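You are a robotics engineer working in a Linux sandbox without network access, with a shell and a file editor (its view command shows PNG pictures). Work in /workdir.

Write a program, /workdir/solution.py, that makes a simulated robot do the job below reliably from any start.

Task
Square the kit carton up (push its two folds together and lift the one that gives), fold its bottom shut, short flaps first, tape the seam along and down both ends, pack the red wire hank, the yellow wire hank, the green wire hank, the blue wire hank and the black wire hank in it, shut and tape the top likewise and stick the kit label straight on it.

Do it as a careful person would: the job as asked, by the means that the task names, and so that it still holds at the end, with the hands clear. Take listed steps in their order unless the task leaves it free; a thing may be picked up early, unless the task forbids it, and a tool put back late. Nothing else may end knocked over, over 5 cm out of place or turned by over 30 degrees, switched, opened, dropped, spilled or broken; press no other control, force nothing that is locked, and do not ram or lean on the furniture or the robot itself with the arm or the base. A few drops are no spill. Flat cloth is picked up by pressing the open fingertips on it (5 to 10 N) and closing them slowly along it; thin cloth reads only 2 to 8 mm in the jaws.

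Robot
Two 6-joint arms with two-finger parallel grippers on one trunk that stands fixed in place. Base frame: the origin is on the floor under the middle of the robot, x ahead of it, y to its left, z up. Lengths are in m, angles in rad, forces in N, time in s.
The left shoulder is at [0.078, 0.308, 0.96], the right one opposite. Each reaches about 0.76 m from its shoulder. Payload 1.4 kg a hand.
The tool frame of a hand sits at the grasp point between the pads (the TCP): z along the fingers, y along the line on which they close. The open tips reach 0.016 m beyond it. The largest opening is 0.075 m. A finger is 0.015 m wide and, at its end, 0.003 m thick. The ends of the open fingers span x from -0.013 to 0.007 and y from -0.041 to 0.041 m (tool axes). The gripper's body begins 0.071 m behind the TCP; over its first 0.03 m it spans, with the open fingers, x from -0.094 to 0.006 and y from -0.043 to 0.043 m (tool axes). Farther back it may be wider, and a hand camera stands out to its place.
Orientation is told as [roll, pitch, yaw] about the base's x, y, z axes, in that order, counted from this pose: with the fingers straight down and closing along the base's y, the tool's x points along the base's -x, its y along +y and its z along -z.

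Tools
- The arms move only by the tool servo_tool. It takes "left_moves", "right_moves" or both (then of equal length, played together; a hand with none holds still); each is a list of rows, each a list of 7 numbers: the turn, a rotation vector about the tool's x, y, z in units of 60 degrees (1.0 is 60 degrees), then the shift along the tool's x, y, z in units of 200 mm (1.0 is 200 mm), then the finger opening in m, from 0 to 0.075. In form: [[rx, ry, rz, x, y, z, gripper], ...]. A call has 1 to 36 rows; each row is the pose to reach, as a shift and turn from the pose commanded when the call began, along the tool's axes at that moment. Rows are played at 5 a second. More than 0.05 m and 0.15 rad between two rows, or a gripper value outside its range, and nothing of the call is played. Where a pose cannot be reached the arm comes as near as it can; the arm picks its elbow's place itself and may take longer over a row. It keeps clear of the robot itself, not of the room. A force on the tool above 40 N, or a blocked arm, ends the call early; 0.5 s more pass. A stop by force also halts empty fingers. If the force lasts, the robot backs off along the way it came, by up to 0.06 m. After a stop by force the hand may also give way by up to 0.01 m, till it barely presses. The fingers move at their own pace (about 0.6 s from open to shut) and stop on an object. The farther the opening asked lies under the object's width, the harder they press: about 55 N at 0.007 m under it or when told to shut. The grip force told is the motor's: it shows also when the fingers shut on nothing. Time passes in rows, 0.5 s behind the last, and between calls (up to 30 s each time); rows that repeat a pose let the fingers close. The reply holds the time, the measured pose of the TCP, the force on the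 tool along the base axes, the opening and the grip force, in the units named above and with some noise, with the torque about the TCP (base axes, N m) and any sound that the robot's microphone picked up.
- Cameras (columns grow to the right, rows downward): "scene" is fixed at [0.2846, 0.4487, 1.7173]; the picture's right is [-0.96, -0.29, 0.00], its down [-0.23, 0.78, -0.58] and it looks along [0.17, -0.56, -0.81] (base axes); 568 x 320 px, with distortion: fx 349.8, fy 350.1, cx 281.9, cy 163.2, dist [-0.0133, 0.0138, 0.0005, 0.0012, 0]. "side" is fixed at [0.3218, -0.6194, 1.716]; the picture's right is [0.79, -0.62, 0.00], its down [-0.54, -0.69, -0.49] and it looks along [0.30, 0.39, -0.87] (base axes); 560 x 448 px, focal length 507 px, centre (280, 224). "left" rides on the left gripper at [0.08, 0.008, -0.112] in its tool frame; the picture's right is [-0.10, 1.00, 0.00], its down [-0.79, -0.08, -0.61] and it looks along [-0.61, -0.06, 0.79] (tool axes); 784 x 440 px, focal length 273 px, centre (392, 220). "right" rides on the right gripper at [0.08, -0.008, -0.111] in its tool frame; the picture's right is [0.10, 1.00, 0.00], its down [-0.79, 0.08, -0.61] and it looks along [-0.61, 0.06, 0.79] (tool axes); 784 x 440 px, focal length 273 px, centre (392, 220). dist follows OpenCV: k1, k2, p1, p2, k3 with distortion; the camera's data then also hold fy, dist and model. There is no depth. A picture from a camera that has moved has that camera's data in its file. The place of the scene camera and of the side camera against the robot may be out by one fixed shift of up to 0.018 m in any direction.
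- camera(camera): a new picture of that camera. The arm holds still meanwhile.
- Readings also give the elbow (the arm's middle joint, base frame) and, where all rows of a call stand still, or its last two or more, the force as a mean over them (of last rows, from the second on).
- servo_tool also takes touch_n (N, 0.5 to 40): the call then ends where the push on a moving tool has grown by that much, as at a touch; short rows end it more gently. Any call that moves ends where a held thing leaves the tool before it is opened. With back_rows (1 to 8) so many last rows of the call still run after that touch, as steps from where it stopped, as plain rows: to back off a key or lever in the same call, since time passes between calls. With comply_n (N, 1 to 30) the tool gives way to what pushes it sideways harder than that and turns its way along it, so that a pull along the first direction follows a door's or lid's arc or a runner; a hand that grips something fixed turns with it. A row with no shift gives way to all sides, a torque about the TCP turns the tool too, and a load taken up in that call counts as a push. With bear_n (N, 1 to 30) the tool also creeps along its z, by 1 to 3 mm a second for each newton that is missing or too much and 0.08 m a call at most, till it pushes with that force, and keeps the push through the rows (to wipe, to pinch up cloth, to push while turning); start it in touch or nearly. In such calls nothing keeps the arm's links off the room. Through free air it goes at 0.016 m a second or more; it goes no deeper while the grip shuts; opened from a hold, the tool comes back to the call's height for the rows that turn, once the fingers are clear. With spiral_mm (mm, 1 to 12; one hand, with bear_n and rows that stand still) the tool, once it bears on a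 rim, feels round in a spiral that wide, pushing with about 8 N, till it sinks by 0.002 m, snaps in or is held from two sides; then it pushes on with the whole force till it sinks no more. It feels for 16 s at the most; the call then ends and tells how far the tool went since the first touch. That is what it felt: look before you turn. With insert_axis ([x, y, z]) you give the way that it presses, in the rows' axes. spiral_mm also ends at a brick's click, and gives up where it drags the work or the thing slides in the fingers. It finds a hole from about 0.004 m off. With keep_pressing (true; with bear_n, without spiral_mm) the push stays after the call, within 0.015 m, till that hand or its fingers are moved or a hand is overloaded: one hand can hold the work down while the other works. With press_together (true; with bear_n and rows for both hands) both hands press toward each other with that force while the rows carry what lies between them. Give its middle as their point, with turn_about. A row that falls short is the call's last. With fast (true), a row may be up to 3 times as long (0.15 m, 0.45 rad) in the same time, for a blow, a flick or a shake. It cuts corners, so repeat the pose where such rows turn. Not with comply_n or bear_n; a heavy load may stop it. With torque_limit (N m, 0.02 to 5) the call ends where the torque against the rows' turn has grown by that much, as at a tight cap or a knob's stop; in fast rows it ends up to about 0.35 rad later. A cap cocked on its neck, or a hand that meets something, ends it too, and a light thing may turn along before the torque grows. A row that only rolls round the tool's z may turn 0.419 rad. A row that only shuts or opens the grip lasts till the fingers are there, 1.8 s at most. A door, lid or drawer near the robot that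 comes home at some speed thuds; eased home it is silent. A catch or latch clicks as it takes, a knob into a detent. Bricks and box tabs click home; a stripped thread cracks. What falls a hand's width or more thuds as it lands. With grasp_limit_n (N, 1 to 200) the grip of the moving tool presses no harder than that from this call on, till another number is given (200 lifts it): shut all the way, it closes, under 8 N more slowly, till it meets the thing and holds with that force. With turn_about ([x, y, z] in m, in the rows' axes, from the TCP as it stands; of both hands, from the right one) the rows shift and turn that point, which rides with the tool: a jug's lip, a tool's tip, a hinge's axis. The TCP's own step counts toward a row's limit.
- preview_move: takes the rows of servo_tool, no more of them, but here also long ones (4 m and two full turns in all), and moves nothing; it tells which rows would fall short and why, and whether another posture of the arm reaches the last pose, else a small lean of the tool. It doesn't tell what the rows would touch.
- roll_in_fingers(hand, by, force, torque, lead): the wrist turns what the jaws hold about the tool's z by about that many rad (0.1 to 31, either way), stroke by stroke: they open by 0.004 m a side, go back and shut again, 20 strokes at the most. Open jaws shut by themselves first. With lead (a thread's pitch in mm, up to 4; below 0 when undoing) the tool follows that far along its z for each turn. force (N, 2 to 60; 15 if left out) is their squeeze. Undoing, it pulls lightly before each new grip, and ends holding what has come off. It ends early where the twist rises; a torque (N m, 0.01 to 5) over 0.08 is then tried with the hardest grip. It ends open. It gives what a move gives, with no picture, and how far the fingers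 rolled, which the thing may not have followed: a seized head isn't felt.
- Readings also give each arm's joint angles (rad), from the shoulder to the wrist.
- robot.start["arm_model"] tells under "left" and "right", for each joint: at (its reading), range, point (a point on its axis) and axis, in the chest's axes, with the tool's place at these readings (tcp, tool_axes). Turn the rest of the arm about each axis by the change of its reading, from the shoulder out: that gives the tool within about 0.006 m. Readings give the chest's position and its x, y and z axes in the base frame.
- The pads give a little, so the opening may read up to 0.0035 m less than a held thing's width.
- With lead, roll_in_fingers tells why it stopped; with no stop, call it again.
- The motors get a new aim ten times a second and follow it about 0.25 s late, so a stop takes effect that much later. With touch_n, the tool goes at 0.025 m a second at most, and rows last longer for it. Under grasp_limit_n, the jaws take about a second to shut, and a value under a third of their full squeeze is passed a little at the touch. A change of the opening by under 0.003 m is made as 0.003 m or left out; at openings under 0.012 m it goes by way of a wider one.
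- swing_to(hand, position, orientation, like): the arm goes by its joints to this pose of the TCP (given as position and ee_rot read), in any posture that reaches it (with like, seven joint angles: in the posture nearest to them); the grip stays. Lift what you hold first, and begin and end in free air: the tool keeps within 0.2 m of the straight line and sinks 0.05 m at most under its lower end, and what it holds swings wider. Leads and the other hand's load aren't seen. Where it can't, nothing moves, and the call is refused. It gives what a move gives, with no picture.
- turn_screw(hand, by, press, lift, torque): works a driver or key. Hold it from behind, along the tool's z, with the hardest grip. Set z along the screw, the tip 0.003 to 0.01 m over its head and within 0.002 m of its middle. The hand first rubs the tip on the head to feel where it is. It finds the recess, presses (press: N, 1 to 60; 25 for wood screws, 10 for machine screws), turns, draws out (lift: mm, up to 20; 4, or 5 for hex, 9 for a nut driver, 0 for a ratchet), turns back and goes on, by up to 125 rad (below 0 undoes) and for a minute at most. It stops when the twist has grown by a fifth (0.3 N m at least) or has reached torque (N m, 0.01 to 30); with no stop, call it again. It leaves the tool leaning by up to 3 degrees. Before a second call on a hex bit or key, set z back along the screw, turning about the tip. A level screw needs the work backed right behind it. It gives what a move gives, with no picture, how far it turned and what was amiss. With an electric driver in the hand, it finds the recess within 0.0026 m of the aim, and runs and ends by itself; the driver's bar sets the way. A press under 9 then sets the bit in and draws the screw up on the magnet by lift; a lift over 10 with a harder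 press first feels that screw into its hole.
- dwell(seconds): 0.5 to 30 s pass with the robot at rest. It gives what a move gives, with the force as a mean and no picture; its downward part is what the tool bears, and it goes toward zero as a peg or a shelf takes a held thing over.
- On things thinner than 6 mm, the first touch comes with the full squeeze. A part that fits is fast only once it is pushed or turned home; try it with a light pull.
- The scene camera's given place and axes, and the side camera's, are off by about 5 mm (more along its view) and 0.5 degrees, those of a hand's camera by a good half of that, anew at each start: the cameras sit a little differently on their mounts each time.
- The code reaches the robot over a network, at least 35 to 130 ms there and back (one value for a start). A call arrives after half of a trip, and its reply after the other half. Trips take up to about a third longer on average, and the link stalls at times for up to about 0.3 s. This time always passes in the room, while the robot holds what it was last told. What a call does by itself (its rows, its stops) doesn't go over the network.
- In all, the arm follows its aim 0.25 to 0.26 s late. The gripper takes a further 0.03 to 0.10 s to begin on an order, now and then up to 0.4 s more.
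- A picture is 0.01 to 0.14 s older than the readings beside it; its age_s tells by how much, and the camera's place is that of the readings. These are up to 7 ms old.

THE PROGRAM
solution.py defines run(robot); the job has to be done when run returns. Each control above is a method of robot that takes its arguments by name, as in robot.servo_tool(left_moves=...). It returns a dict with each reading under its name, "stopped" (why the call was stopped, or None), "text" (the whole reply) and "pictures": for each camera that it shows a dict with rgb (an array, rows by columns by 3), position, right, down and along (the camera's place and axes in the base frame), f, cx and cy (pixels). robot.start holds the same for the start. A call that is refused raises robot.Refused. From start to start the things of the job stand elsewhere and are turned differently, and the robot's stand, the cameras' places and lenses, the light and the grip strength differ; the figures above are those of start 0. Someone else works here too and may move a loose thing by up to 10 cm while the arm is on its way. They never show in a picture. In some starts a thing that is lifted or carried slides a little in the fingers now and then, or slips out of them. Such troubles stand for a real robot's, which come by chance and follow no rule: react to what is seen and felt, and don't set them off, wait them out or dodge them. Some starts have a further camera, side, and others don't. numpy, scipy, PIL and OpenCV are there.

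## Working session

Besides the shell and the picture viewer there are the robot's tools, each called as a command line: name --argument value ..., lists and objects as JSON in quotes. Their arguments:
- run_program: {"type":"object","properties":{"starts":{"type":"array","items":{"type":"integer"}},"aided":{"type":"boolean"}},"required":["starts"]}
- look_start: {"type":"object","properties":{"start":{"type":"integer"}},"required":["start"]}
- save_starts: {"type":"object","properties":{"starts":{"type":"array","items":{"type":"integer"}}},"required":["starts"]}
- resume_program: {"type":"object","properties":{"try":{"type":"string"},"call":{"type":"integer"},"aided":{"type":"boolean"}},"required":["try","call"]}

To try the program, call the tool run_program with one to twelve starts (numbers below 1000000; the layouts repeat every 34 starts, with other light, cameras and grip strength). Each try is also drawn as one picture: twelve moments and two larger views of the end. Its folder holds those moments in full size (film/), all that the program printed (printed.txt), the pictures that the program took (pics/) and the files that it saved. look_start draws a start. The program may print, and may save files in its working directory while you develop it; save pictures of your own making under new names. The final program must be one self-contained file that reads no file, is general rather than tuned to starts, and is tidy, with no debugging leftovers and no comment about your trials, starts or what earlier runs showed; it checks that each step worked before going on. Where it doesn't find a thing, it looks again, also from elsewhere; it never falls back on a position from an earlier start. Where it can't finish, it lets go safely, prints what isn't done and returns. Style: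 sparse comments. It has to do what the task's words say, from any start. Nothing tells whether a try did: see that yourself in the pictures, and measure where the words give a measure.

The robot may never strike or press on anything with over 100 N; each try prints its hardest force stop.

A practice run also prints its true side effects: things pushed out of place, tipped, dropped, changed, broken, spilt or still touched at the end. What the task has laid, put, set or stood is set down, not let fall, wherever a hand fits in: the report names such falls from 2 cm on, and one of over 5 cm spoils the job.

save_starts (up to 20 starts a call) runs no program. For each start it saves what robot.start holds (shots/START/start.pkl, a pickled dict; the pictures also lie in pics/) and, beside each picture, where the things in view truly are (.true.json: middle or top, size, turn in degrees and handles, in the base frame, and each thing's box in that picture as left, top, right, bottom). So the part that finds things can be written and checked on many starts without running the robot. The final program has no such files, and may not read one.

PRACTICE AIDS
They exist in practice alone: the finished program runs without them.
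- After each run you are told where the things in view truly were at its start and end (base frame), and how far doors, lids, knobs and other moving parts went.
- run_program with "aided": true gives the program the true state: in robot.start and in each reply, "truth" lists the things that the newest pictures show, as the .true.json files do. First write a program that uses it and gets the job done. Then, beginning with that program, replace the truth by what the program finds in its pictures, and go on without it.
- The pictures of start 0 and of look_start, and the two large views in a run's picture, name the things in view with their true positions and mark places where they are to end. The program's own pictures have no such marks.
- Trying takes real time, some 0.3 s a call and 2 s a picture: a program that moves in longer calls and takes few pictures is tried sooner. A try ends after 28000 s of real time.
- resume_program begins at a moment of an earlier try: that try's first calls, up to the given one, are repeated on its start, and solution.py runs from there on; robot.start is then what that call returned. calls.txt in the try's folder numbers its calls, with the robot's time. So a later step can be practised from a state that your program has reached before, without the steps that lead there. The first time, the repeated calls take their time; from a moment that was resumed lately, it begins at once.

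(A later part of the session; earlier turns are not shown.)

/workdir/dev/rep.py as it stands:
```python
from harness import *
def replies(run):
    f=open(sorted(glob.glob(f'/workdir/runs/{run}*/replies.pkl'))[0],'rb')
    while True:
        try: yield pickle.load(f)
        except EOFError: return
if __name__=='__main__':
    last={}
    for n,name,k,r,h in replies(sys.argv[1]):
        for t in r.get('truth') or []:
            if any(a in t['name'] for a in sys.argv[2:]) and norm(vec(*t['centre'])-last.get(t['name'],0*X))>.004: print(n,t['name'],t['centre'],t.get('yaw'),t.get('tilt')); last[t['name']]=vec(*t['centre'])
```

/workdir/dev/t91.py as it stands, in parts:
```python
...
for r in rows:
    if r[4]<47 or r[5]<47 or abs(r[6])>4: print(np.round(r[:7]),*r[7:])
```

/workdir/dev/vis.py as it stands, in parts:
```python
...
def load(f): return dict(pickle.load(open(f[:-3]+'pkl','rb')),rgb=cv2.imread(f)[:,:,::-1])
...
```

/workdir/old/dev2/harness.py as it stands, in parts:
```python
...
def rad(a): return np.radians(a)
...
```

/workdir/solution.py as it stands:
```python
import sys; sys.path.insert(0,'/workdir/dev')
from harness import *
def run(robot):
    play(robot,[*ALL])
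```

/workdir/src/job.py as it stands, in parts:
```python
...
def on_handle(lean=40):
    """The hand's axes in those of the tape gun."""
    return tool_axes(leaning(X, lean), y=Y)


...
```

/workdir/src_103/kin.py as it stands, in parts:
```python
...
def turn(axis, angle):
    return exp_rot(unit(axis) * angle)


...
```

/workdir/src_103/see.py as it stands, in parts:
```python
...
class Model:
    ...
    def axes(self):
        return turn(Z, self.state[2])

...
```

```bash
cd /workdir/dev; sed -i 's/if r\[4\]<47 or r\[5\]<47 or abs(r\[6\])>4: print/if r[0]>33 or r[4]<43 or r[5]<43 or abs(r[6])>4: print/' t91.py; python t91.py 098_ 100_ 103_ 107_ 2>&1 | cut -c1-200 | head -60
```

```text
-30 -6 4 [-15.1   0.1  -0.2   7.8  48.2  48.2   0.1] [5.2 6.1 3.4 1.3 3.6 3.6 0.5]
-6 6 154 [ 0.4 -0.9 -0.6  4.4 49.  49.   0.1] [1.4 5.9 5.1 1.1 3.2 3.2 0.9]
6 18 32 [11.4 -1.2 -4.   4.3 48.3 48.3  0.2] [2.4 5.5 4.2 1.4 5.2 5.3 1.1]
18 30 40 [23.8  1.7 -2.1  5.4 46.6 47.5  0.4] [1.6 6.5 5.5 1.6 8.2 9.2 2.4]
30 40 35 [35.8  3.6 -3.5  7.9 47.4 47.5  1.7] [ 0.8  6.9  4.9  2.   9.1 12.1  4.7]
40 50 38 [44.1  7.1 -2.6  8.1 44.9 50.5  6.3] [ 1.3  8.8  4.9  2.5 15.3 11.9 31.3]
[35. -5. -8.  3.  0. 75. 23.] 098_start68 28 left
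[44. -7. -7.  3.  0. 75. 24.] 098_start68 41 left
[44. -9. -6.  1. 47. 47.  1.] 098_start68 54 left
[36. 10.  0.  9. 47. 47. -0.] 098_start70 253 left
[36.  9. -8.  9. 45. 45. -0.] 098_start71 311 left
[48.  3.  8.  8. 45. 45.  0.] 098_start71 339 left
[ 36.  -4. -10.  10.  53.  53.  -1.] 098_start72 318 left
[44.  8. -4.  8. 46. 46. -0.] 098_start73 31 left
[44. -2. -8. 10. 54. 54. -0.] 098_start73 433 left
[ 12.  -7. -17.   4.  25.  24.   1.] 098_start73 455 left
[23.  4. 13.  3. 23. 23.  7.] 098_start74 322 left
[44.  6. -5. 10. 47. 47.  1.] 098_start74 341 left
[43. -8. -3. 10. 14.  0.  3.] 098_start75 381 left
[49. -5. -0.  6.  0. 75. 12.] 098_start75 397 left
[36. -8. -1.  6. 38.  8. 13.] 098_start75 420 left
[39. -6. -1.  3. 45. 45.  0.] 098_start75 435 left
[36. -2.  7.  9. 44. 43. -0.] 098_start75 481 left
[36. 12. -9.  8. 46. 46.  2.] 098_start75 506 left
[36. 11. -1.  9. 46. 46.  2.] 098_start76 289 left
[36. -4. -9.  9. 51. 51. -1.] 098_start76 348 left
[ 36.  -0. -16.   5.  52.  52.   1.] 098_start78 44 left
[36.  8. -0. 10. 53. 53.  0.] 098_start78 422 left
[44. -2.  3.  5. 65. 65.  1.] 100_start88 49 right
[36.  8. -2. 11. 51. 51.  0.] 100_start89 273 left
[43. -3.  9.  4. 52. 52.  1.] 100_start90 38 right
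[36.  4. -9.  8. 45. 45. -1.] 100_start90 285 left
[44. -4. -4. 10. 49. 49. -0.] 100_start90 352 left
[ 44.   3. -13.   8.  45.  45.   1.] 100_start91 477 left
[ 24. -11.  -2.   8.  44.  43.   0.] 100_start91 562 left
[ 35. -10.  -8.   6.  50.  50.  -0.] 100_start91 585 left
[43.  5. -5.  4. 48. 48.  1.] 100_start92 28 left
[36.  9. -0.  6. 49. 49.  2.] 100_start92 327 left
[44. 12.  4. 11. 51. 51.  0.] 100_start92 347 left
[36. -6.  3.  7. 54. 54.  0.] 100_start93 332 left
[44. 10.  5.  9. 52. 52.  0.] 100_start95 328 left
[36.  6. -8.  9. 54. 54. -0.] 100_start95 351 left
[44. -0. -4. 10. 50. 50.  0.] 100_start96 266 left
[43. 13. -2. 10. 48. 48. -0.] 100_start96 328 left
[43.  8.  2.  5. 44. 44. -0.] 100_start97 44 left
[36. 14. -0.  8. 50. 50. -0.] 100_start97 299 left
[24.  6. -5.  7. 19. 19.  8.] 100_start97 318 left
[36.  3. -1.  9. 51. 51. -0.] 100_start99 245 left
[36. -4.  1.  9. 39.  0. 11.] 100_start99 310 left
[36.  8. -5.  9. 53. 53.  1.] 103_start101 230 left
[25.  8. 11.  6. 22. 22. -9.] 103_start101 299 left
[36.  6.  1.  9. 54. 54.  1.] 103_start101 322 left
[36. -1. -7.  4. 54. 54.  1.] 103_start102 27 left
[44. 15. -6.  8. 45. 45.  0.] 103_start102 372 left
[36.  7.  1. 10. 47. 47.  0.] 103_start104 250 left
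[35. 13. -7.  9. 45. 45.  0.] 103_start105 302 left
[48. 10.  7.  8. 46. 46.  1.] 103_start105 324 left
[44.  2. -4. 11. 52. 52. -1.] 103_start106 318 left
[35. 11. -4.  7. 48. 46.  0.] 103_start107 32 left
[ 1.  6. -0.  8. 47. 47. -4.] 103_start107 298 left
```

```bash
cd /workdir/dev; ./show.sh 107_start115 575 600 230 | grep -v "^Carton" | head -40; grep -n "^Gun" ../runs/107_start115/log.txt | head; sed -n 88,193p ../src/motion.py
```

```text
Gun  [ .612 -.648] [4] 47 [.02 .22]
gun moved [ .007 -.002 -.002]
#578 take_gun:660  R[.516 -.681 .816] F[0 -2 3] o.0751 e[-3 0 -10][0 1 0]
#579 take_gun:661  R[.517 -.68 .818] F[-1 2 -5] o.0751 e[-3 2 -8][1 1 0]
#580 take_gun:661  R[.522 -.685 .833] F[3 -4 -3] o.0751 e[3 -3 7][-1 -1 0]
#581 take_gun:662  R[.518 -.681 .761] F[0 -2 4] o.0751 e[-2 0 -5][0 0 0]
#582 take_gun:663  R[.518 -.682 .758] F[-4 3 4] e[-2 0 -8][0 0 0]
#584 take_gun:672  R[.54 -.687 .96 ] F[-4 5 -3] e[20 -5 -6][-1 -3 3] STOP 8 (right hand): the held thing left the tool; the commanded pose is now the measured one {'stopped in row 8 (right hand)': 'the held thing left the tool; th
#585 take_gun:673  R[.522 -.101 1.095] F[16 -1 5] e[-3 6 32][3 -7 2]
#586 take_gun:673 swing_to R[.523 -.105 1.087] F[0 1 3] e[-1 3 24][1 -5 1]
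slid [ -72.99 -417  ] [-.097 -.026  .021] 39.88
#588 put_gun_back:688  R[.524 -.685 .904] F[-12 12 -3] e[14 -2 18][-1 -5 1]
#589 put_gun_back:697  R[.51 -.683 .885] F[-7 6 -1] o.0599 e[0 0 -1][0 0 0]
#590 take_gun:649  R[.518 -.683 .9 ] F[8 -10 1] o.0751 e[-1 -1 4][0 0 0]
#591 take_gun:650  R[.518 -.682 .896] F[-10 10 -1] o.0751 e[-2 0 0][0 0 0]
Gun  [ .609 -.717] [32] 20 [0   .13]
gun moved [-.003 -.069  .482]
#596 take_gun:649  R[.512 -.749 .885] F[-6 9 2] o.0751 e[2 -1 1][0 0 0]
Gun  [ .607 -.718] [29] 22 [0   .33]
gun moved [-.002 -.001 -.05 ]
Traceback (most recent call last):
  File "/workdir/dev/harness.py", line 76, in play
    try: (name(job,*args) if callable(name) else getattr(job,name)(*args))
                                                 ~~~~~~~~~~~~~~~~~^^^^^^^
  File "/workdir/src/job.py", line 802, in seal
    self.take_gun()
    ~~~~~~~~~~~~~^^
  File "/workdir/src/job.py", line 660, in take_gun
    rig.go(R, *self.gun_pose(eyes.gun, .06))
    ~~~~~~^^^^^^^^^^^^^^^^^^^^^^^^^^^^^^^^^^^
  File "/workdir/src/motion.py", line 164, in go
    return self.move({hand: [(p, R, g, push)]}, **options)
           ~~~~~~~~~^^^^^^^^^^^^^^^^^^^^^^^^^^^^^^^^^^^^^^
  File "/workdir/src/motion.py", line 131, in move
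    raise Failed(f'the {h.side} hand cannot reach {poses[h][worst][0].round(3)} {v[worst][0].round(2)}')
kin.Failed: the right hand cannot reach [ .536 -.787  .826] [-.9   1.46  .24  .88 -.73 -1.31]

22:Gun  [ 0.604 -0.643] [6.] 134 [0.01 0.1 ]
274:Gun  [ 0.603 -0.648] [6.] 37 [0.01 0.24]
301:Gun  [ 0.608 -0.655] [4.] 42 [0.02 0.25]
620:Gun  [ 0.605 -0.647] [5.] 44 [0.02 0.24]
720:Gun  [ 0.612 -0.648] [4.] 47 [0.02 0.22]
741:Gun  [ 0.609 -0.717] [32.] 20 [0.   0.13]
748:Gun  [ 0.607 -0.718] [29.] 22 [0.   0.33]
            last = aim
        total = len(next(iter(rows.values())))
        size = int(np.ceil(total / np.ceil(total / 36)))
        for first in range(0, total, size):
            moves = {}
            for h in plans:
                p0, R0 = h.told.tcp(h.command)
                poses = [(*h.told.tcp(q), g) for q, g in rows[h][first:first + size]]
                moves[h.side + '_moves'] = [np.r_[log_rot(R0.T @ R) * 3 / np.pi, R0.T @ (p - p0) * 5, g].tolist()
                                            for p, R, g in poses]
            idle = {h: h.q for h in self.hands if h not in plans}
            reply = self.call('servo_tool', **moves, **options)
            for h in plans:
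                h.command, h.g = rows[h][first:first + size][-1]
            if reply['stopped']:
                for h in self.hands:
                    h.resync(idle.get(h))
                return False
            if 'out of reach' in reply['text']:
                for h in plans:
                    h.resync()
                    self.swing(h, h.pos, h.rot)
                return False
        return True

    def move(self, paths, step=0.03, swing=0.12, hold=1, **options):
        """paths: {hand: [(p, R, g[, push]), ...]}, played together; None keeps a value."""
        poses = {h: [(h.p, h.R, h.g, h.push)] for h in paths}
        for i in range(max(map(len, paths.values()))):
            legs = {}
            for h, path in paths.items():
                a = poses[h][-1]
                b = path[i] if i < len(path) else a
                push = np.r_[b[3], np.zeros(6)][:6] if len(b) > 3 and b[3] is not None else np.zeros(6)
                legs[h] = a, (*(old if new is None else new for old, new in zip(a[:3], b)), push)
            n = max(1, int(np.ceil(max(steps_between(a, b, step, swing) for a, b in legs.values()) - 1e-6)))
            for h, (a, b) in legs.items():
                poses[h] += [blend(a, b, (k + 1) / n) for k in range(n)]
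        poses = {h: [(p, h.arm.eased(p, R), *rest) for p, R, *rest in v[1:]] for h, v in poses.items()}
        solved = {h: [h.arm.ik(*pose[:2]) for pose in v] for h, v in poses.items()}
        for h, v in solved.items():
            worst = int(np.argmin([margin for q, margin in v]))
            if v[worst][1] < -0.03:
                raise Failed(f'the {h.side} hand cannot reach {poses[h][worst][0].round(3)} {v[worst][0].round(2)}')
        plans = {h: [] for h in paths}
        for h, v in solved.items():
            for (q, margin), (p, R, g, push) in zip(v, poses[h]):
                friction = h.friction(q)
                h.slack = np.clip(h.slack + 6 * (q - h.goal), -friction, friction)
                h.goal, h.p, h.R, h.push = q, p, R, push
                plans[h].append((q + h.slack + h.sag(q, push), g))
            plans[h] += plans[h][-1:] * hold
        return self.play(plans, **options)

    def travel(self, paths, **options):
        """Like move, but by the joints from waypoint to waypoint, which keeps them within their ranges."""
        dense = {h: [] for h in paths}
        last = {h: (h.p, h.R) for h in paths}
        for i in range(max(map(len, paths.values()))):
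            legs = {}
            for h, path in paths.items():
                p, R, g = path[min(i, len(path) - 1)][:3]
                p, R = last[h][0] if p is None else p, last[h][1] if R is None else R
                legs[h] = h.arm.ik(*last[h])[0], h.arm.ik(p, h.arm.eased(p, R))[0], g
                last[h] = h.arm.tcp(legs[h][1])
            n = int(max(max(steps_between(h.arm.tcp(a), last[h], 0.034, 0.11), np.abs(b - a).max() / 0.2)
                        for h, (a, b, g) in legs.items())) + 1
            for h, (a, b, g) in legs.items():
                dense[h] += [(*h.arm.tcp(a + (b - a) * (k + 1) / n), g) for k in range(n)]
        done = self.move(dense, step=0.045, swing=0.14, **options)
        for h in paths:
            if not h.exact:
                self.swing(h, h.p, h.R)
        return done

    def go(self, hand, p=None, R=None, g=None, push=None, **options):
        return self.move({hand: [(p, R, g, push)]}, **options)

    def settle(self, *hands, tol=0.003, tries=2):
        """In free air, correct the command till the readings meet the goal."""
        for h in hands:
            if not h.exact:
                self.swing(h, h.p, h.R)
        for _ in range(tries):
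            plans = {}
            for h in hands:
                if steps_between((h.pos, h.rot), (h.p, h.R), tol, 8 * tol) > 1:
                    miss, friction = h.goal - h.q, 0.9 * h.friction(h.goal)
                    lag = h.command - h.q - h.sag(h.goal)
                    h.slack = np.where(miss > 0.003, np.maximum(lag, friction),
                                       np.where(miss < -0.003, np.minimum(lag, -friction), h.slack))
                    plans[h] = [(h.goal + h.slack + h.sag(h.goal), h.g)] * 2
            if not plans:
                return
            self.play(plans)

    def swing(self, hand, p, R):
        q = hand.arm.ik(p, R)[0]
        position, axes = hand.told.tcp(q)
        try:
            reply = self.call('swing_to', hand=hand.side, position=position.tolist(), orientation=to_rpy(axes).tolist())
        except self.robot.Refused:
            return
        hand.resync()
        if not reply['stopped']:
            hand.p, hand.R, hand.goal, hand.command, hand.exact = p, R, q, q, True
```

```bash
cd /workdir/dev; cat > t100.py <<'E'
from rep import *
import re,pickle
from itertools import product
rests=[]
for f in sorted(glob.glob('/workdir/runs/10[037]_*/log.txt')):
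    for l in open(f):
        m=re.match(r'Gun\s+\[\s*(\S+)\s+(\S+?)\s*\]\s+\[\s*(\S+?)\]',l)
        if m: rests.append((float(m[1]),float(m[2]),float(m[3]))); break
print(np.round(sorted(set((round(a,2),round(b,2),c) for a,b,c in rests)),2).tolist())
st=pickle.load(open(glob.glob('/workdir/shots/*/start.pkl')[0],'rb'))
class Rb: start=st; Refused=Exception
rig=Rig(Rb); R=rig.hands[1]
rng=np.random.default_rng(0)
def ok(g,lean,tilt,along):
    rot=g.axes@turn(X,rad(tilt))@on_handle(lean); p=g.origin+g.axes@vec(along,GRIP[1],GRIP[2])
    return min(R.arm.ik(p+u*Z,rot)[1] for u in (0,.06))>0.0
res=[]
for i in range(300):
    x,y,a=rests[rng.integers(len(rests))]
    g=Gun(x+rng.normal()*.05,y+rng.normal()*.05,rad(a+rng.normal()*30))
    res.append([ok(g,40,0,-.095),any(ok(g,l,0,-.095) for l in range(-20,61,10)),any(ok(g,l,t,-.095) for l,t in product(range(-20,61,10),(0,-12,12))),any(ok(g,l,t,-.095) for l,t in product(range(-20,61,10),(0,-25,25,-12,12))),any(ok(g,l,t,-.095) for l,t in product(range(-20,61,10),(0,-25,25,-12,12,-40,40)))])
print(np.mean(res,0))
g=Gun(.607,-.718,rad(29))
for t in (0,-12,-25,-40,12,25): print(t,[l for l in range(-20,61,10) if ok(g,l,t,-.095)])
E
time python t100.py
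```

```text
[[0.44, -0.55, 369.0], [0.45, -0.56, 11.0], [0.47, -0.53, 25.0], [0.47, -0.52, 26.0], [0.48, -0.49, 28.0], [0.49, -0.61, -4.0], [0.49, -0.51, 367.0], [0.49, -0.49, 27.0], [0.5, -0.48, 10.0], [0.5, -0.46, 11.0], [0.51, -0.63, 1.0], [0.52, -0.51, 10.0], [0.52, -0.42, 14.0], [0.54, -0.57, 1.0], [0.54, -0.54, 2.0], [0.54, -0.45, 352.0], [0.55, -0.63, 24.0], [0.55, -0.63, 25.0], [0.56, -0.55, 367.0], [0.56, -0.52, 15.0], [0.57, -0.59, 17.0], [0.57, -0.53, 11.0], [0.57, -0.49, 32.0], [0.58, -0.63, 0.0], [0.58, -0.49, 353.0], [0.59, -0.47, 1.0], [0.6, -0.64, 6.0], [0.6, -0.59, 24.0], [0.6, -0.59, 354.0], [0.6, -0.5, 5.0], [0.64, -0.6, 349.0], [0.66, -0.62, -0.0], [0.66, -0.56, 33.0]]
[0.777 0.833 0.907 0.957 0.983]
0 []
-12 []
-25 []
-40 [10, 20, 30, 40, 50, 60]
12 []
25 []
real	0m2.107s
user	0m2.236s
sys	0m0.060s
```

```bash
cd /workdir/dev; cat harness.py | cut -c1-200; cat lab105.py; python sum.py 107_start115 | tr '@' '\n' | cut -c1-60 | tr '\n' '@' | cut -c1-900;  python sum.py 107_start100 | grep -o "[a-z_]*@[0-9]*" | tr '\n' ' '; grep -n "CHECKP" ../runs/107_start100/log.txt | cut -c1-60
```

```text
"""Development only: logging, checkpoints."""
import sys; sys.path[:0]=['/workdir/src','/workdir/dev']
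import pickle,time,os,glob,json,re,traceback
from job import *
del run
import see,motion,job as jobmod
np.set_printoptions(precision=3,suppress=True,linewidth=200)
STD={'stopped','text','time_s','chest position','chest axes','truth','pictures','taken'}
def short(n): return ''.join(w[0] for w in n.replace('kit carton ','').replace('back','Kack').split()).upper()
def truth_line(tr):
    out=[];ang=[]
    for t in tr or []:
        if t['name']=='kit carton': out.append(f"C{t['centre']} yaw{t.get('yaw')} tilt{t.get('tilt')}")
        elif 'now' in t: ang.append(f"{short(t['name'])}={t['now']:.0f}") if abs(t['now'])>=0.5 and short(t['name']) not in('KW',) else 0
    return ' '.join(out+sorted(ang))
def tidy(o): return re.sub(r'(?<=\S) +(?=[\d\]-])',' ',o).replace('[ ','[')
def where(up=0):
    fs=[f for f in traceback.extract_stack() if f.filename.endswith(('job.py','solution.py')) and not (up and f.name in('fly','over','confirm','roll','through','land','hold_down'))]
    return f'{fs[-1].name}:{fs[-1].lineno}' if fs else ''
class LogRig(Rig):
    def __init__(s,robot):
        super().__init__(robot); s.n=0; s.was={}; s.truth=robot.start.get('truth'); s.f=open('replies.pkl','wb'); s.seen=list(s.truth or [])
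    def call(s,name,**k):
        s.n+=1
        try: r=super().call(name,**k)
        except s.robot.Refused as e:
            print(f'#{s.n} {name} REFUSED',e); raise
        pickle.dump((s.n,name,k,{a:b for a,b in r.items() if a!='pictures'},{h.side:dict(vars(h)) for h in s.hands}),s.f); s.f.flush()
        if r.get('truth'):
            s.truth=r['truth']; s.seen=[t for t in s.seen if t['name'] not in [u['name'] for u in s.truth]]+s.truth
        if name=='camera':
            p=r['pictures'][k['camera']]
            cv2.imwrite(f"c{s.n:03d}_{k['camera']}.jpg",p['rgb'][:,:,::-1],[1,97])
            pickle.dump({a:b for a,b in p.items() if a!='rgb'},open(f"c{s.n:03d}_{k['camera']}.pkl",'wb'))
            o=f"#{s.n} cam {k['camera']}"
        else: o=f"#{s.n} t{r.get('time_s')} {where()} "+('' if name=='servo_tool' else name)
        for H in s.hands:
            h=H.side
            if (h+'_moves' in k or k.get('hand')==h or name=='dwell') and h+'_position' in r:
                o+=f" {h[0].upper()}{H.pos} F{H.force.round()} o{H.opening} e{((H.pos-H.p)*1000).round().astype(int)}{np.degrees(log_rot(H.rot@H.R.T)).round().astype(int)}"
        ex={a:b for a,b in r.items() if a not in STD and not a.startswith(('left_','right_')) and 'joints allow' not in a and a!='stops so far'}
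        if r.get('stopped'): o+=f" STOP {r['stopped']}"
        if ex: o+=f" {ex}"
        tl=truth_line(r.get('truth'))
        cur=dict(re.findall(r'([A-Z]+)=(-?\d+)',tl)); head=re.match(r'C\[.*?tilt\S+',tl); cur['C']=head[0] if head else s.was.get('C','')
        num=lambda t:vec(*map(float,re.findall(r'-?\d+\.?\d*',t)))
        new={k:v for k,v in cur.items() if v and (k not in s.was or np.abs((num(v)-num(s.was[k]))*((1e3,1e3,1e3,1,1) if k=='C' else 1)).max()>1.5)}
        if new: o+='  | '+' '.join(v if k=='C' else f'{k}={v}' for k,v in new.items()); s.was.update(new)
        print(tidy(o),flush=True); return r
def T(rig,name): return [t for t in rig.truth or [] if name in t['name']]
class Keep(pickle.Pickler):
    def persistent_id(s,o): return 'rig' if isinstance(o,Rig) else 'eyes' if isinstance(o,Eyes) else o.side if isinstance(o,Hand) else None
def save(job):
    rig=job.rig
    Keep(open(f'ck{rig.n}.pkl','wb')).dump((rig.n,rig.heard,[vars(h) for h in rig.hands],{k:v for k,v in vars(job.eyes).items() if k!='views'},vars(job))); print('CHECKPOINT',rig.n)
def restore(job,ck):
    rig=job.rig
    class Take(pickle.Unpickler):
        def persistent_load(s,k): return {'rig':rig,'eyes':job.eyes,'left':rig.left,'right':rig.right}[k]
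    rig.n,rig.heard,hands,eyes,own=Take(open(sorted(glob.glob(f'/workdir/runs/{ck[0]}*/ck{ck[1]}.pkl'))[0],'rb')).load()
    for h,d in zip(rig.hands,hands): vars(h).update(d)
    vars(job.eyes).update(eyes); vars(job).update(own)
    if 'back' in eyes and 'board' not in eyes: job.eyes.board=[block(vec(eyes['back']+.15,-.17,0),TABLE+.1,X,(.15,.25))]
def _print(*a,**k): builtins.print(*[round(float(x),3) if isinstance(x,float) else x for x in a],**k)
import builtins; see.print=jobmod.print=_print
def play(robot,steps,ck=None,make=LogRig):
    if make is LogRig: sys.stdout=open('log.txt','w',buffering=1)
    job=Job(make(robot))
    if robot.start.get('truth') and not hasattr(Job,'tape0'):
        Job.tape0=Job.tape_far_half
        def tape(s,*a): snap(s,'scene'); return s.tape0(*a)
        Job.tape_far_half=tape
    if ck: restore(job,ck)
    for st in steps:
        name,*args=st if isinstance(st,tuple) else (st,); print('==',getattr(name,'__name__',name),*args)
        try: (name(job,*args) if callable(name) else getattr(job,name)(*args))
        except Exception as e:
            print(traceback.format_exc()[-900:]); print('FAILED',repr(e),file=sys.__stdout__); break
        save(job)
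    return job
def report(job):
    E=job.eyes; th=job.rig.seen; o=''
    HK=[vec(*t['centre']) for t in th if 'hank' in t['name']]
    if HK: o+='hk '+' '.join(f"{c[:3]}{min(((p-h)[:2]*1000 for h in HK),key=norm).round().astype(int)}" for c,p in E.hanks.items())
    for t in th:
        a=rad(t.get('yaw',0)); u=az(a)
        if t['name']=='kit carton' and E.carton.rest=='lying': m,p=E.carton,vec(*t['centre'])+.0715*u
        elif 'gun' in t['name']: m,p=E.gun,vec(*t['centre'])+.0345*u+.008*cross(Z,u)
        elif t['name']=='kit label': m,p,a=E.label,vec(*t['centre']),a+np.pi/2
        else: continue
        o+=f" {type(m).__name__}{(((m.state[:3]-p)@turn(Z,a))[:2]*1000).round().astype(int)}{np.degrees(wrap(m.state[2]-a)):.1f}"
    print(tidy(o))
def snap(job,*cams):
    for c in cams or ('left','right','scene'): job.rig.call('camera',camera=c)
def watch(job,where_,*cams):
    """take pictures after every move made in the named functions"""
    rig=job.rig; old=rig.play
    def play_(plans,**k):
        ok=old(plans,**k)
        if where().split(':')[0] in where_: snap(job,*cams)
        return ok
    rig.play=play_
def ends(job):
    """look at both end walls"""
    rig,L,R=job.rig,job.left,job.right; c,s,w=job.lid()
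    rig.travel({R:[(c-.17*s-.04*w+.12*Z,facing(s,10),OPEN),(c-.17*s-.03*w-.01*Z,facing(s,10),OPEN)],
                L:[(L.p+.05*Z,None,None),(c+.15*s+.1*w+.05*Z,tool_axes(leaning(L.arm.outward(c+.15*s+.1*w),30),x=unit(w+.7*s)),OPEN)]})
    snap(job,'right','left')
    rig.travel({R:[(c-.17*s-.04*w+.12*Z,None,None)],L:[(L.p+.08*Z,None,None)]})
ALL=['survey',report,'plan','clear_hanks','square_up','stand_up','fold_short','fold_long','seal','tip_over','set_upright','pack','fold_short','fold_long','seal','stick_label','return_gun','finish']
def rest(name,second=False):
    i=[k for k,n in enumerate(ALL) if n==name][-1 if second else 0]; return ALL[i:]
def one_pass(job):
    job.take_gun(); print('HEARD',job.tape_far_half(6)); job.tape_near_half(5); job.put_gun_back(); print('SHOWS',job.seam_taped(),job.ends_taped())
from rep import replies
def setup(job):
    rig=job.rig
    for n,name,k,r,H in replies('103_start105'):
        if n==513:
            for h in rig.hands: vars(h).update(H[h.side])
    rig.n=513; job.eyes.carton.state[:3]=.471,-.159,job.eyes.carton.state[2]+wrap(rad(7)-job.eyes.carton.state[2],np.pi); job.hold=(job.right,-1,-15)
def tell(job,tag=''):
    c,s,w=job.lid(); A=np.column_stack([s,w,Z]); h=job.hold[0]
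    for t in T(job.rig,'kit label'): print('LAB',tag,((vec(*t['centre'])-c)@A*1000).round(),t['tilt'],t['yaw'],t['foot_top_z'],'finger',((tip_of(h,-job.hold[1])-c)@A*1000).round(),round(np.degrees(np.arcsin(-h.rot[2,2]))))
def lay(job,steps,step=.004):
    for st in steps: job.rig.move({job.hold[0]:[job.label_pose(job.hold,*st)]},step=step); tell(job,st)
def back(job,steps):
    h=job.hold[0]; p=h.p; s=job.lid()[1]
    for up,b in steps: job.rig.go(h,p+up*Z-b*s,step=.008); tell(job,(up,b))
107_start115: {survey .702} G134 [.01 .1 ] L148 [.05 .01] [1@18 clear_hanks@92 square_up [3x s159 m3]@138 stand_up [3x s105 m12]@161 fold_short [2x s135 m3]@180 fold_long [4x s113 m15]@214 seal G37 [.01 .24] G42 [.02 .25] {cover 1.0} [1x s151 m2@292 tip_over [2x s137 m14]@308 set_upright [2x s118 m8]@324 pack REACH#342:put_in:904(the arm can't take that pose f@437 fold_short [2x s135 m6]@457 fold_long [4x s117 m11]@494 seal G44 [.02 .24] {cover 1.0} G47 [.02 .22] STOP#584:ta@@
@18 clear_hanks@68 @142 @164 @183 @318 @374 @390 @408 @513 @573 24:CHECKPOINT 18
27:CHECKPOINT 18
30:CHECKPOINT 18
91:CHECKPOINT 68
180:CHECKPOINT 142
207:CHECKPOINT 164
230:CHECKPOINT 183
383:CHECKPOINT 318
461:CHECKPOINT 374
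481:CHECKPOINT 390
503:CHECKPOINT 408
632:CHECKPOINT 513
700:CHECKPOINT 573
```

```bash
cd /workdir; grep -n -A16 "def lay_label" src_100/job.py; grep -n -A16 "def lay_label" src_103/job.py | diff - <(grep -n -A16 "def lay_label" src_100/job.py) | head -5; sed -n 1,87p src/motion.py; tail -12 runs/106_*/solution.py runs/105_*/solution.py | cut -c1-220
```

```text
983:    def lay_label(self):
984-        """Lay it down; the open fingers, tipped steeply, peel off its glue."""
985-        rig, hold = self.rig, self.hold
986-        hand = hold[0]
987-        rig.travel({hand: [self.label_pose(hold, 0.11, 40)]})
988-        self.eyes.see_carton(self.eyes.carton)
989-        rig.move({hand: [self.label_pose(hold, up, 40) for up in (0.11, 0.07)]}, step=0.015)
990-        rig.settle(hand)
991-        rig.move({hand: [self.label_pose(hold, up, slope) for up, slope in ((0.05, 40), (0.04, 40), (0.028, 42), (0.016, 44))]}, step=0.006)
992-        rig.move({hand: [self.label_pose(hold, up, slope, 0.016) for up, slope in ((0.016, 44), (0.014, 60), (0.009, 80))]}, step=0.003)
993-        back = -0.02 * self.lid()[1]
994-        rig.move({hand: [(hand.p + 0.02 * Z + back / 2, None, None), (hand.p + 0.08 * Z + back, None, None)]}, step=0.008)
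995-
996-    def label_on_lid(self):
997-        self.overlook(self.eyes.carton.origin, 0.25)
998-        self.locate()
999-        c, s, w = self.lid()
1,17c1,17
< 1001:    def lay_label(self):
< 1002-        """Lay it down; the open fingers, tipped steeply, peel off its glue."""
< 1003-        rig, hold = self.rig, self.hold
< 1004-        hand = hold[0]
from kin import *

DRY_FRICTION = vec(0.006, -0.004, 0.019, 0.020, 0.0175, 0.017)
LOAD_FRICTION = vec(0, 0.08, 0, 0.09, 0.07, 0)
BIAS = vec(0, -0.001, -0.004, 0, 0, 0)
STIFFNESS = vec(80, 80, 80, 10, 10, 10)
OPEN, LONGEST_LEAD = 0.075, 0.062


class Hand:
    """One arm: its goal (p, R, g), the joint command that makes up for friction and load, and the readings."""

    def __init__(self, side, reply):
        self.side, self.sign = side, SIDES[side]
        self.told, self.arm = Arm(side), Arm(side)
        self.g, self.weight = OPEN, None
        self.read(reply)
        self.resync()
        self.exact = True

    def read(self, reply):
        s = self.side
        self.q = self.told.ik(vec(*reply[s + '_position']), from_rpy(reply[s + '_ee_rot']))[0]
        self.pos, self.rot = self.arm.tcp(self.q)
        self.force = vec(*reply.get(s + '_mean force', reply[s + '_wrist_force']))
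        self.opening = reply[s + '_opening']

    def resync(self, command=None):
        """After a stop, the robot's command is the pose at which it stopped."""
        self.p, self.R = self.pos, self.rot
        self.goal, self.command = self.q, self.q if command is None else command
        self.slack, self.push = np.zeros((2, 6))
        self.exact = False

    def calibrate(self, errors):
        self.arm = Arm(self.side, errors)
        self.p, self.R = self.arm.tcp(self.goal)
        self.pos, self.rot = self.arm.tcp(self.q)

    def friction(self, q):
        """How far each joint stays behind its command."""
        return DRY_FRICTION + LOAD_FRICTION * np.abs(levers(q)) * (1.2 if self.weight else 1)

    def sag(self, q, push=np.zeros(6)):
        """Joint offsets that carry what the hand holds and give a push at the TCP."""
        if self.weight:
            newtons, centre = self.weight
            push = push + np.r_[newtons * Z, cross(self.arm.tcp(q)[1] @ centre, newtons * Z)]
        return self.arm.jacobian(q).T @ push / STIFFNESS + BIAS

    def firmly(self, direction):
        """The hardest push that way at which the arm does not count as blocked."""
        J = self.arm.jacobian(self.goal)[:3]
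        return direction * LONGEST_LEAD / norm(J @ (J.T @ direction / STIFFNESS))


def blend(a, b, t):
    return a[0] + (b[0] - a[0]) * t, a[1] @ exp_rot(log_rot(a[1].T @ b[1]) * t), b[2], a[3] + (b[3] - a[3]) * t


def steps_between(a, b, step, swing):
    return max(norm(b[0] - a[0]) / step, norm(log_rot(a[1].T @ b[1])) / swing)


class Rig:
    def __init__(self, robot):
        self.robot = robot
        self.left, self.right = self.hands = Hand('left', robot.start), Hand('right', robot.start)
        self.heard = ''

    def call(self, name, **args):
        reply = getattr(self.robot, name)(**args)
        if 'left_position' in reply:
            self.left.read(reply)
            self.right.read(reply)
        self.heard += str(reply.get('heard', ''))
        return reply

    def play(self, plans, **options):
        """plans: {hand: [(joint command, opening), ...]}. True if all of it was played."""
        rows = {h: [] for h in plans}
        last = {h: h.command for h in plans}
        for i in range(len(next(iter(plans.values())))):
            aim = {h: np.clip(plan[i][0], Q_LOW + 0.01, Q_HIGH - 0.01) for h, plan in plans.items()}
            n = int(max(steps_between(h.told.tcp(last[h]), h.told.tcp(aim[h]), 0.046, 0.14) for h in plans)) + 1
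            for h in plans:
                rows[h] += [(last[h] + (aim[h] - last[h]) * (k + 1) / n, plans[h][i][1]) for k in range(n)]tail: option used in invalid context -- 1
```

```bash
cd /workdir; for r in runs/104_* runs/105_* runs/106_*; do echo $r; tail -n 5 $r/solution.py | cut -c1-260; grep "^LAB\|C\[" $r/log.txt | cut -c1-150 | grep "^LAB" | tail -n 14; done; grep -n "0.012, 80" src_100/job.py | cut -c1-200
```

```text
runs/104_start105
    lay(job,[(.014,44,.016),(.013,52,.016),(.012,60,.016),(.011,66,.016),(.01,73,.016),(.008,80,.016)],.003)
    snap(job,'scene','side','right')
    back(job,[(0,.006),(0,.012),(0,.02),(0,.03),(.02,.03),(.08,.03)])
def run(robot):
    play(robot,[setup,lab],ck=('103_start105',484))
LAB  [  1. -38.  10.] 3 -86.0 [0.835, 0.858] finger [-34. -32.  15.] 42
LAB (0.014, 44, 0.016) [  0. -37.   8.] 1 -87.0 [0.835, 0.854] finger [-35. -32.  12.] 43
LAB (0.013, 52, 0.016) [  2. -35.   9.] 0 -87.0 [0.835, 0.856] finger [-34. -32.  13.] 49
LAB (0.012, 60, 0.016) [  2. -35.  10.] 0 -87.0 [0.835, 0.857] finger [-33. -29.  13.] 57
LAB (0.011, 66, 0.016) [  3. -36.  11.] 0 -87.0 [0.835, 0.859] finger [-31. -30.  13.] 61
LAB (0.01, 73, 0.016) [  3. -36.  10.] 0 -87.0 [0.835, 0.858] finger [-32. -31.  11.] 67
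LAB (0.008, 80, 0.016) [  3. -36.  10.] 0 -87.0 [0.835, 0.858] finger [-34. -30.   9.] 72
LAB (0, 0.006) [ -1. -35.   5.] 0 -87.0 [0.835, 0.847] finger [-43. -31.   6.] 72
LAB (0, 0.012) [ -2. -35.  -1.] 0 -87.0 [0.835, 0.835] finger [-49. -32.   6.] 72
LAB (0, 0.02) [ -2. -35.  -1.] 0 -87.0 [0.835, 0.835] finger [-57. -31.   6.] 72
LAB (0, 0.03) [ -2. -35.  -1.] 0 -87.0 [0.835, 0.835] finger [-66. -31.   5.] 72
LAB (0.02, 0.03) [ -2. -35.  -1.] 0 -87.0 [0.835, 0.835] finger [-66. -30.  25.] 72
LAB (0.08, 0.03) [ -2. -35.  -1.] 0 -87.0 [0.835, 0.835] finger [-64. -30.  86.] 72
runs/105_start105
    rig.move({hand: [job.label_pose(hold, up, slope) for up, slope in ((0.05, 40), (0.04, 40), (0.028, 42), (0.014, 44))]}, step=0.006); tell(job)
    rig.move({hand: [job.label_pose(hold, up, slope, 0.016) for up, slope in ((0.014, 44), (0.012, 60), (0.008, 80))]}, step=0.003); tell(job)
    back(job,[(0,.006),(0,.012),(0,.02),(0,.03),(.02,.03),(.08,.03)])
def run(robot):
    play(robot,[setup,lab],ck=('103_start105',484))
LAB  [  1. -40.  10.] 3 -86.0 [0.835, 0.858] finger [-34. -34.  15.] 42
LAB  [  3. -37.  10.] 0 -87.0 [0.835, 0.858] finger [-32. -31.   8.] 72
LAB (0, 0.006) [ -1. -36.   5.] 0 -87.0 [0.835, 0.847] finger [-43. -32.   4.] 72
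LAB (0, 0.012) [ -2. -36.  -1.] 0 -87.0 [0.835, 0.836] finger [-48. -32.   5.] 72
LAB (0, 0.02) [ -2. -36.  -1.] 0 -87.0 [0.835, 0.836] finger [-57. -30.   5.] 72
LAB (0, 0.03) [ -2. -36.  -1.] 0 -87.0 [0.835, 0.836] finger [-66. -33.   5.] 72
LAB (0.02, 0.03) [ -2. -36.  -1.] 0 -87.0 [0.835, 0.836] finger [-64. -30.  27.] 72
LAB (0.08, 0.03) [ -2. -36.  -1.] 0 -87.0 [0.835, 0.836] finger [-63. -30.  87.] 72
runs/106_start105
    rig.move({hand: [job.label_pose(hold, up, slope) for up, slope in ((0.05, 40), (0.04, 40), (0.028, 42), (0.014, 44))]}, step=0.006); tell(job)
    rig.move({hand: [job.label_pose(hold, up, slope, 0.016) for up, slope in ((0.014, 44), (0.007, 44))]}, step=0.003); tell(job)
    back(job,[(0,.004),(0,.008),(0,.012),(0,.016),(0,.022),(0,.03),(.02,.03),(.08,.03)])
def run(robot):
    play(robot,[setup,lab],ck=('103_start105',484))
LAB  [  1. -38.  10.] 3 -86.0 [0.835, 0.858] finger [-34. -32.  15.] 42
LAB  [ -1. -37.   6.] 0 -87.0 [0.835, 0.85] finger [-35. -31.   6.] 42
LAB (0, 0.004) [ -2. -37.   5.] 0 -87.0 [0.835, 0.847] finger [-40. -32.   6.] 42
LAB (0, 0.008) [ -2. -37.   3.] 0 -87.0 [0.835, 0.844] finger [-43. -31.   6.] 42
LAB (0, 0.012) [ -3. -37.  -1.] 0 -87.0 [0.835, 0.836] finger [-47. -31.   5.] 42
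LAB (0, 0.016) [ -3. -37.  -1.] 0 -87.0 [0.835, 0.836] finger [-51. -32.   5.] 42
LAB (0, 0.022) [ -3. -37.  -1.] 0 -87.0 [0.835, 0.836] finger [-57. -32.   6.] 42
LAB (0, 0.03) [ -3. -37.  -1.] 0 -87.0 [0.835, 0.836] finger [-64. -30.   8.] 42
LAB (0.02, 0.03) [ -3. -37.  -1.] 0 -87.0 [0.835, 0.836] finger [-65. -32.  28.] 42
LAB (0.08, 0.03) [ -3. -37.  -1.] 0 -87.0 [0.835, 0.836] finger [-64. -31.  88.] 42
933:            laying = [self.label_pose((hand, roll, skew), *how)[:2] for how in ((0.017, 44), (0.1, 40), (0.012, 80))]
```

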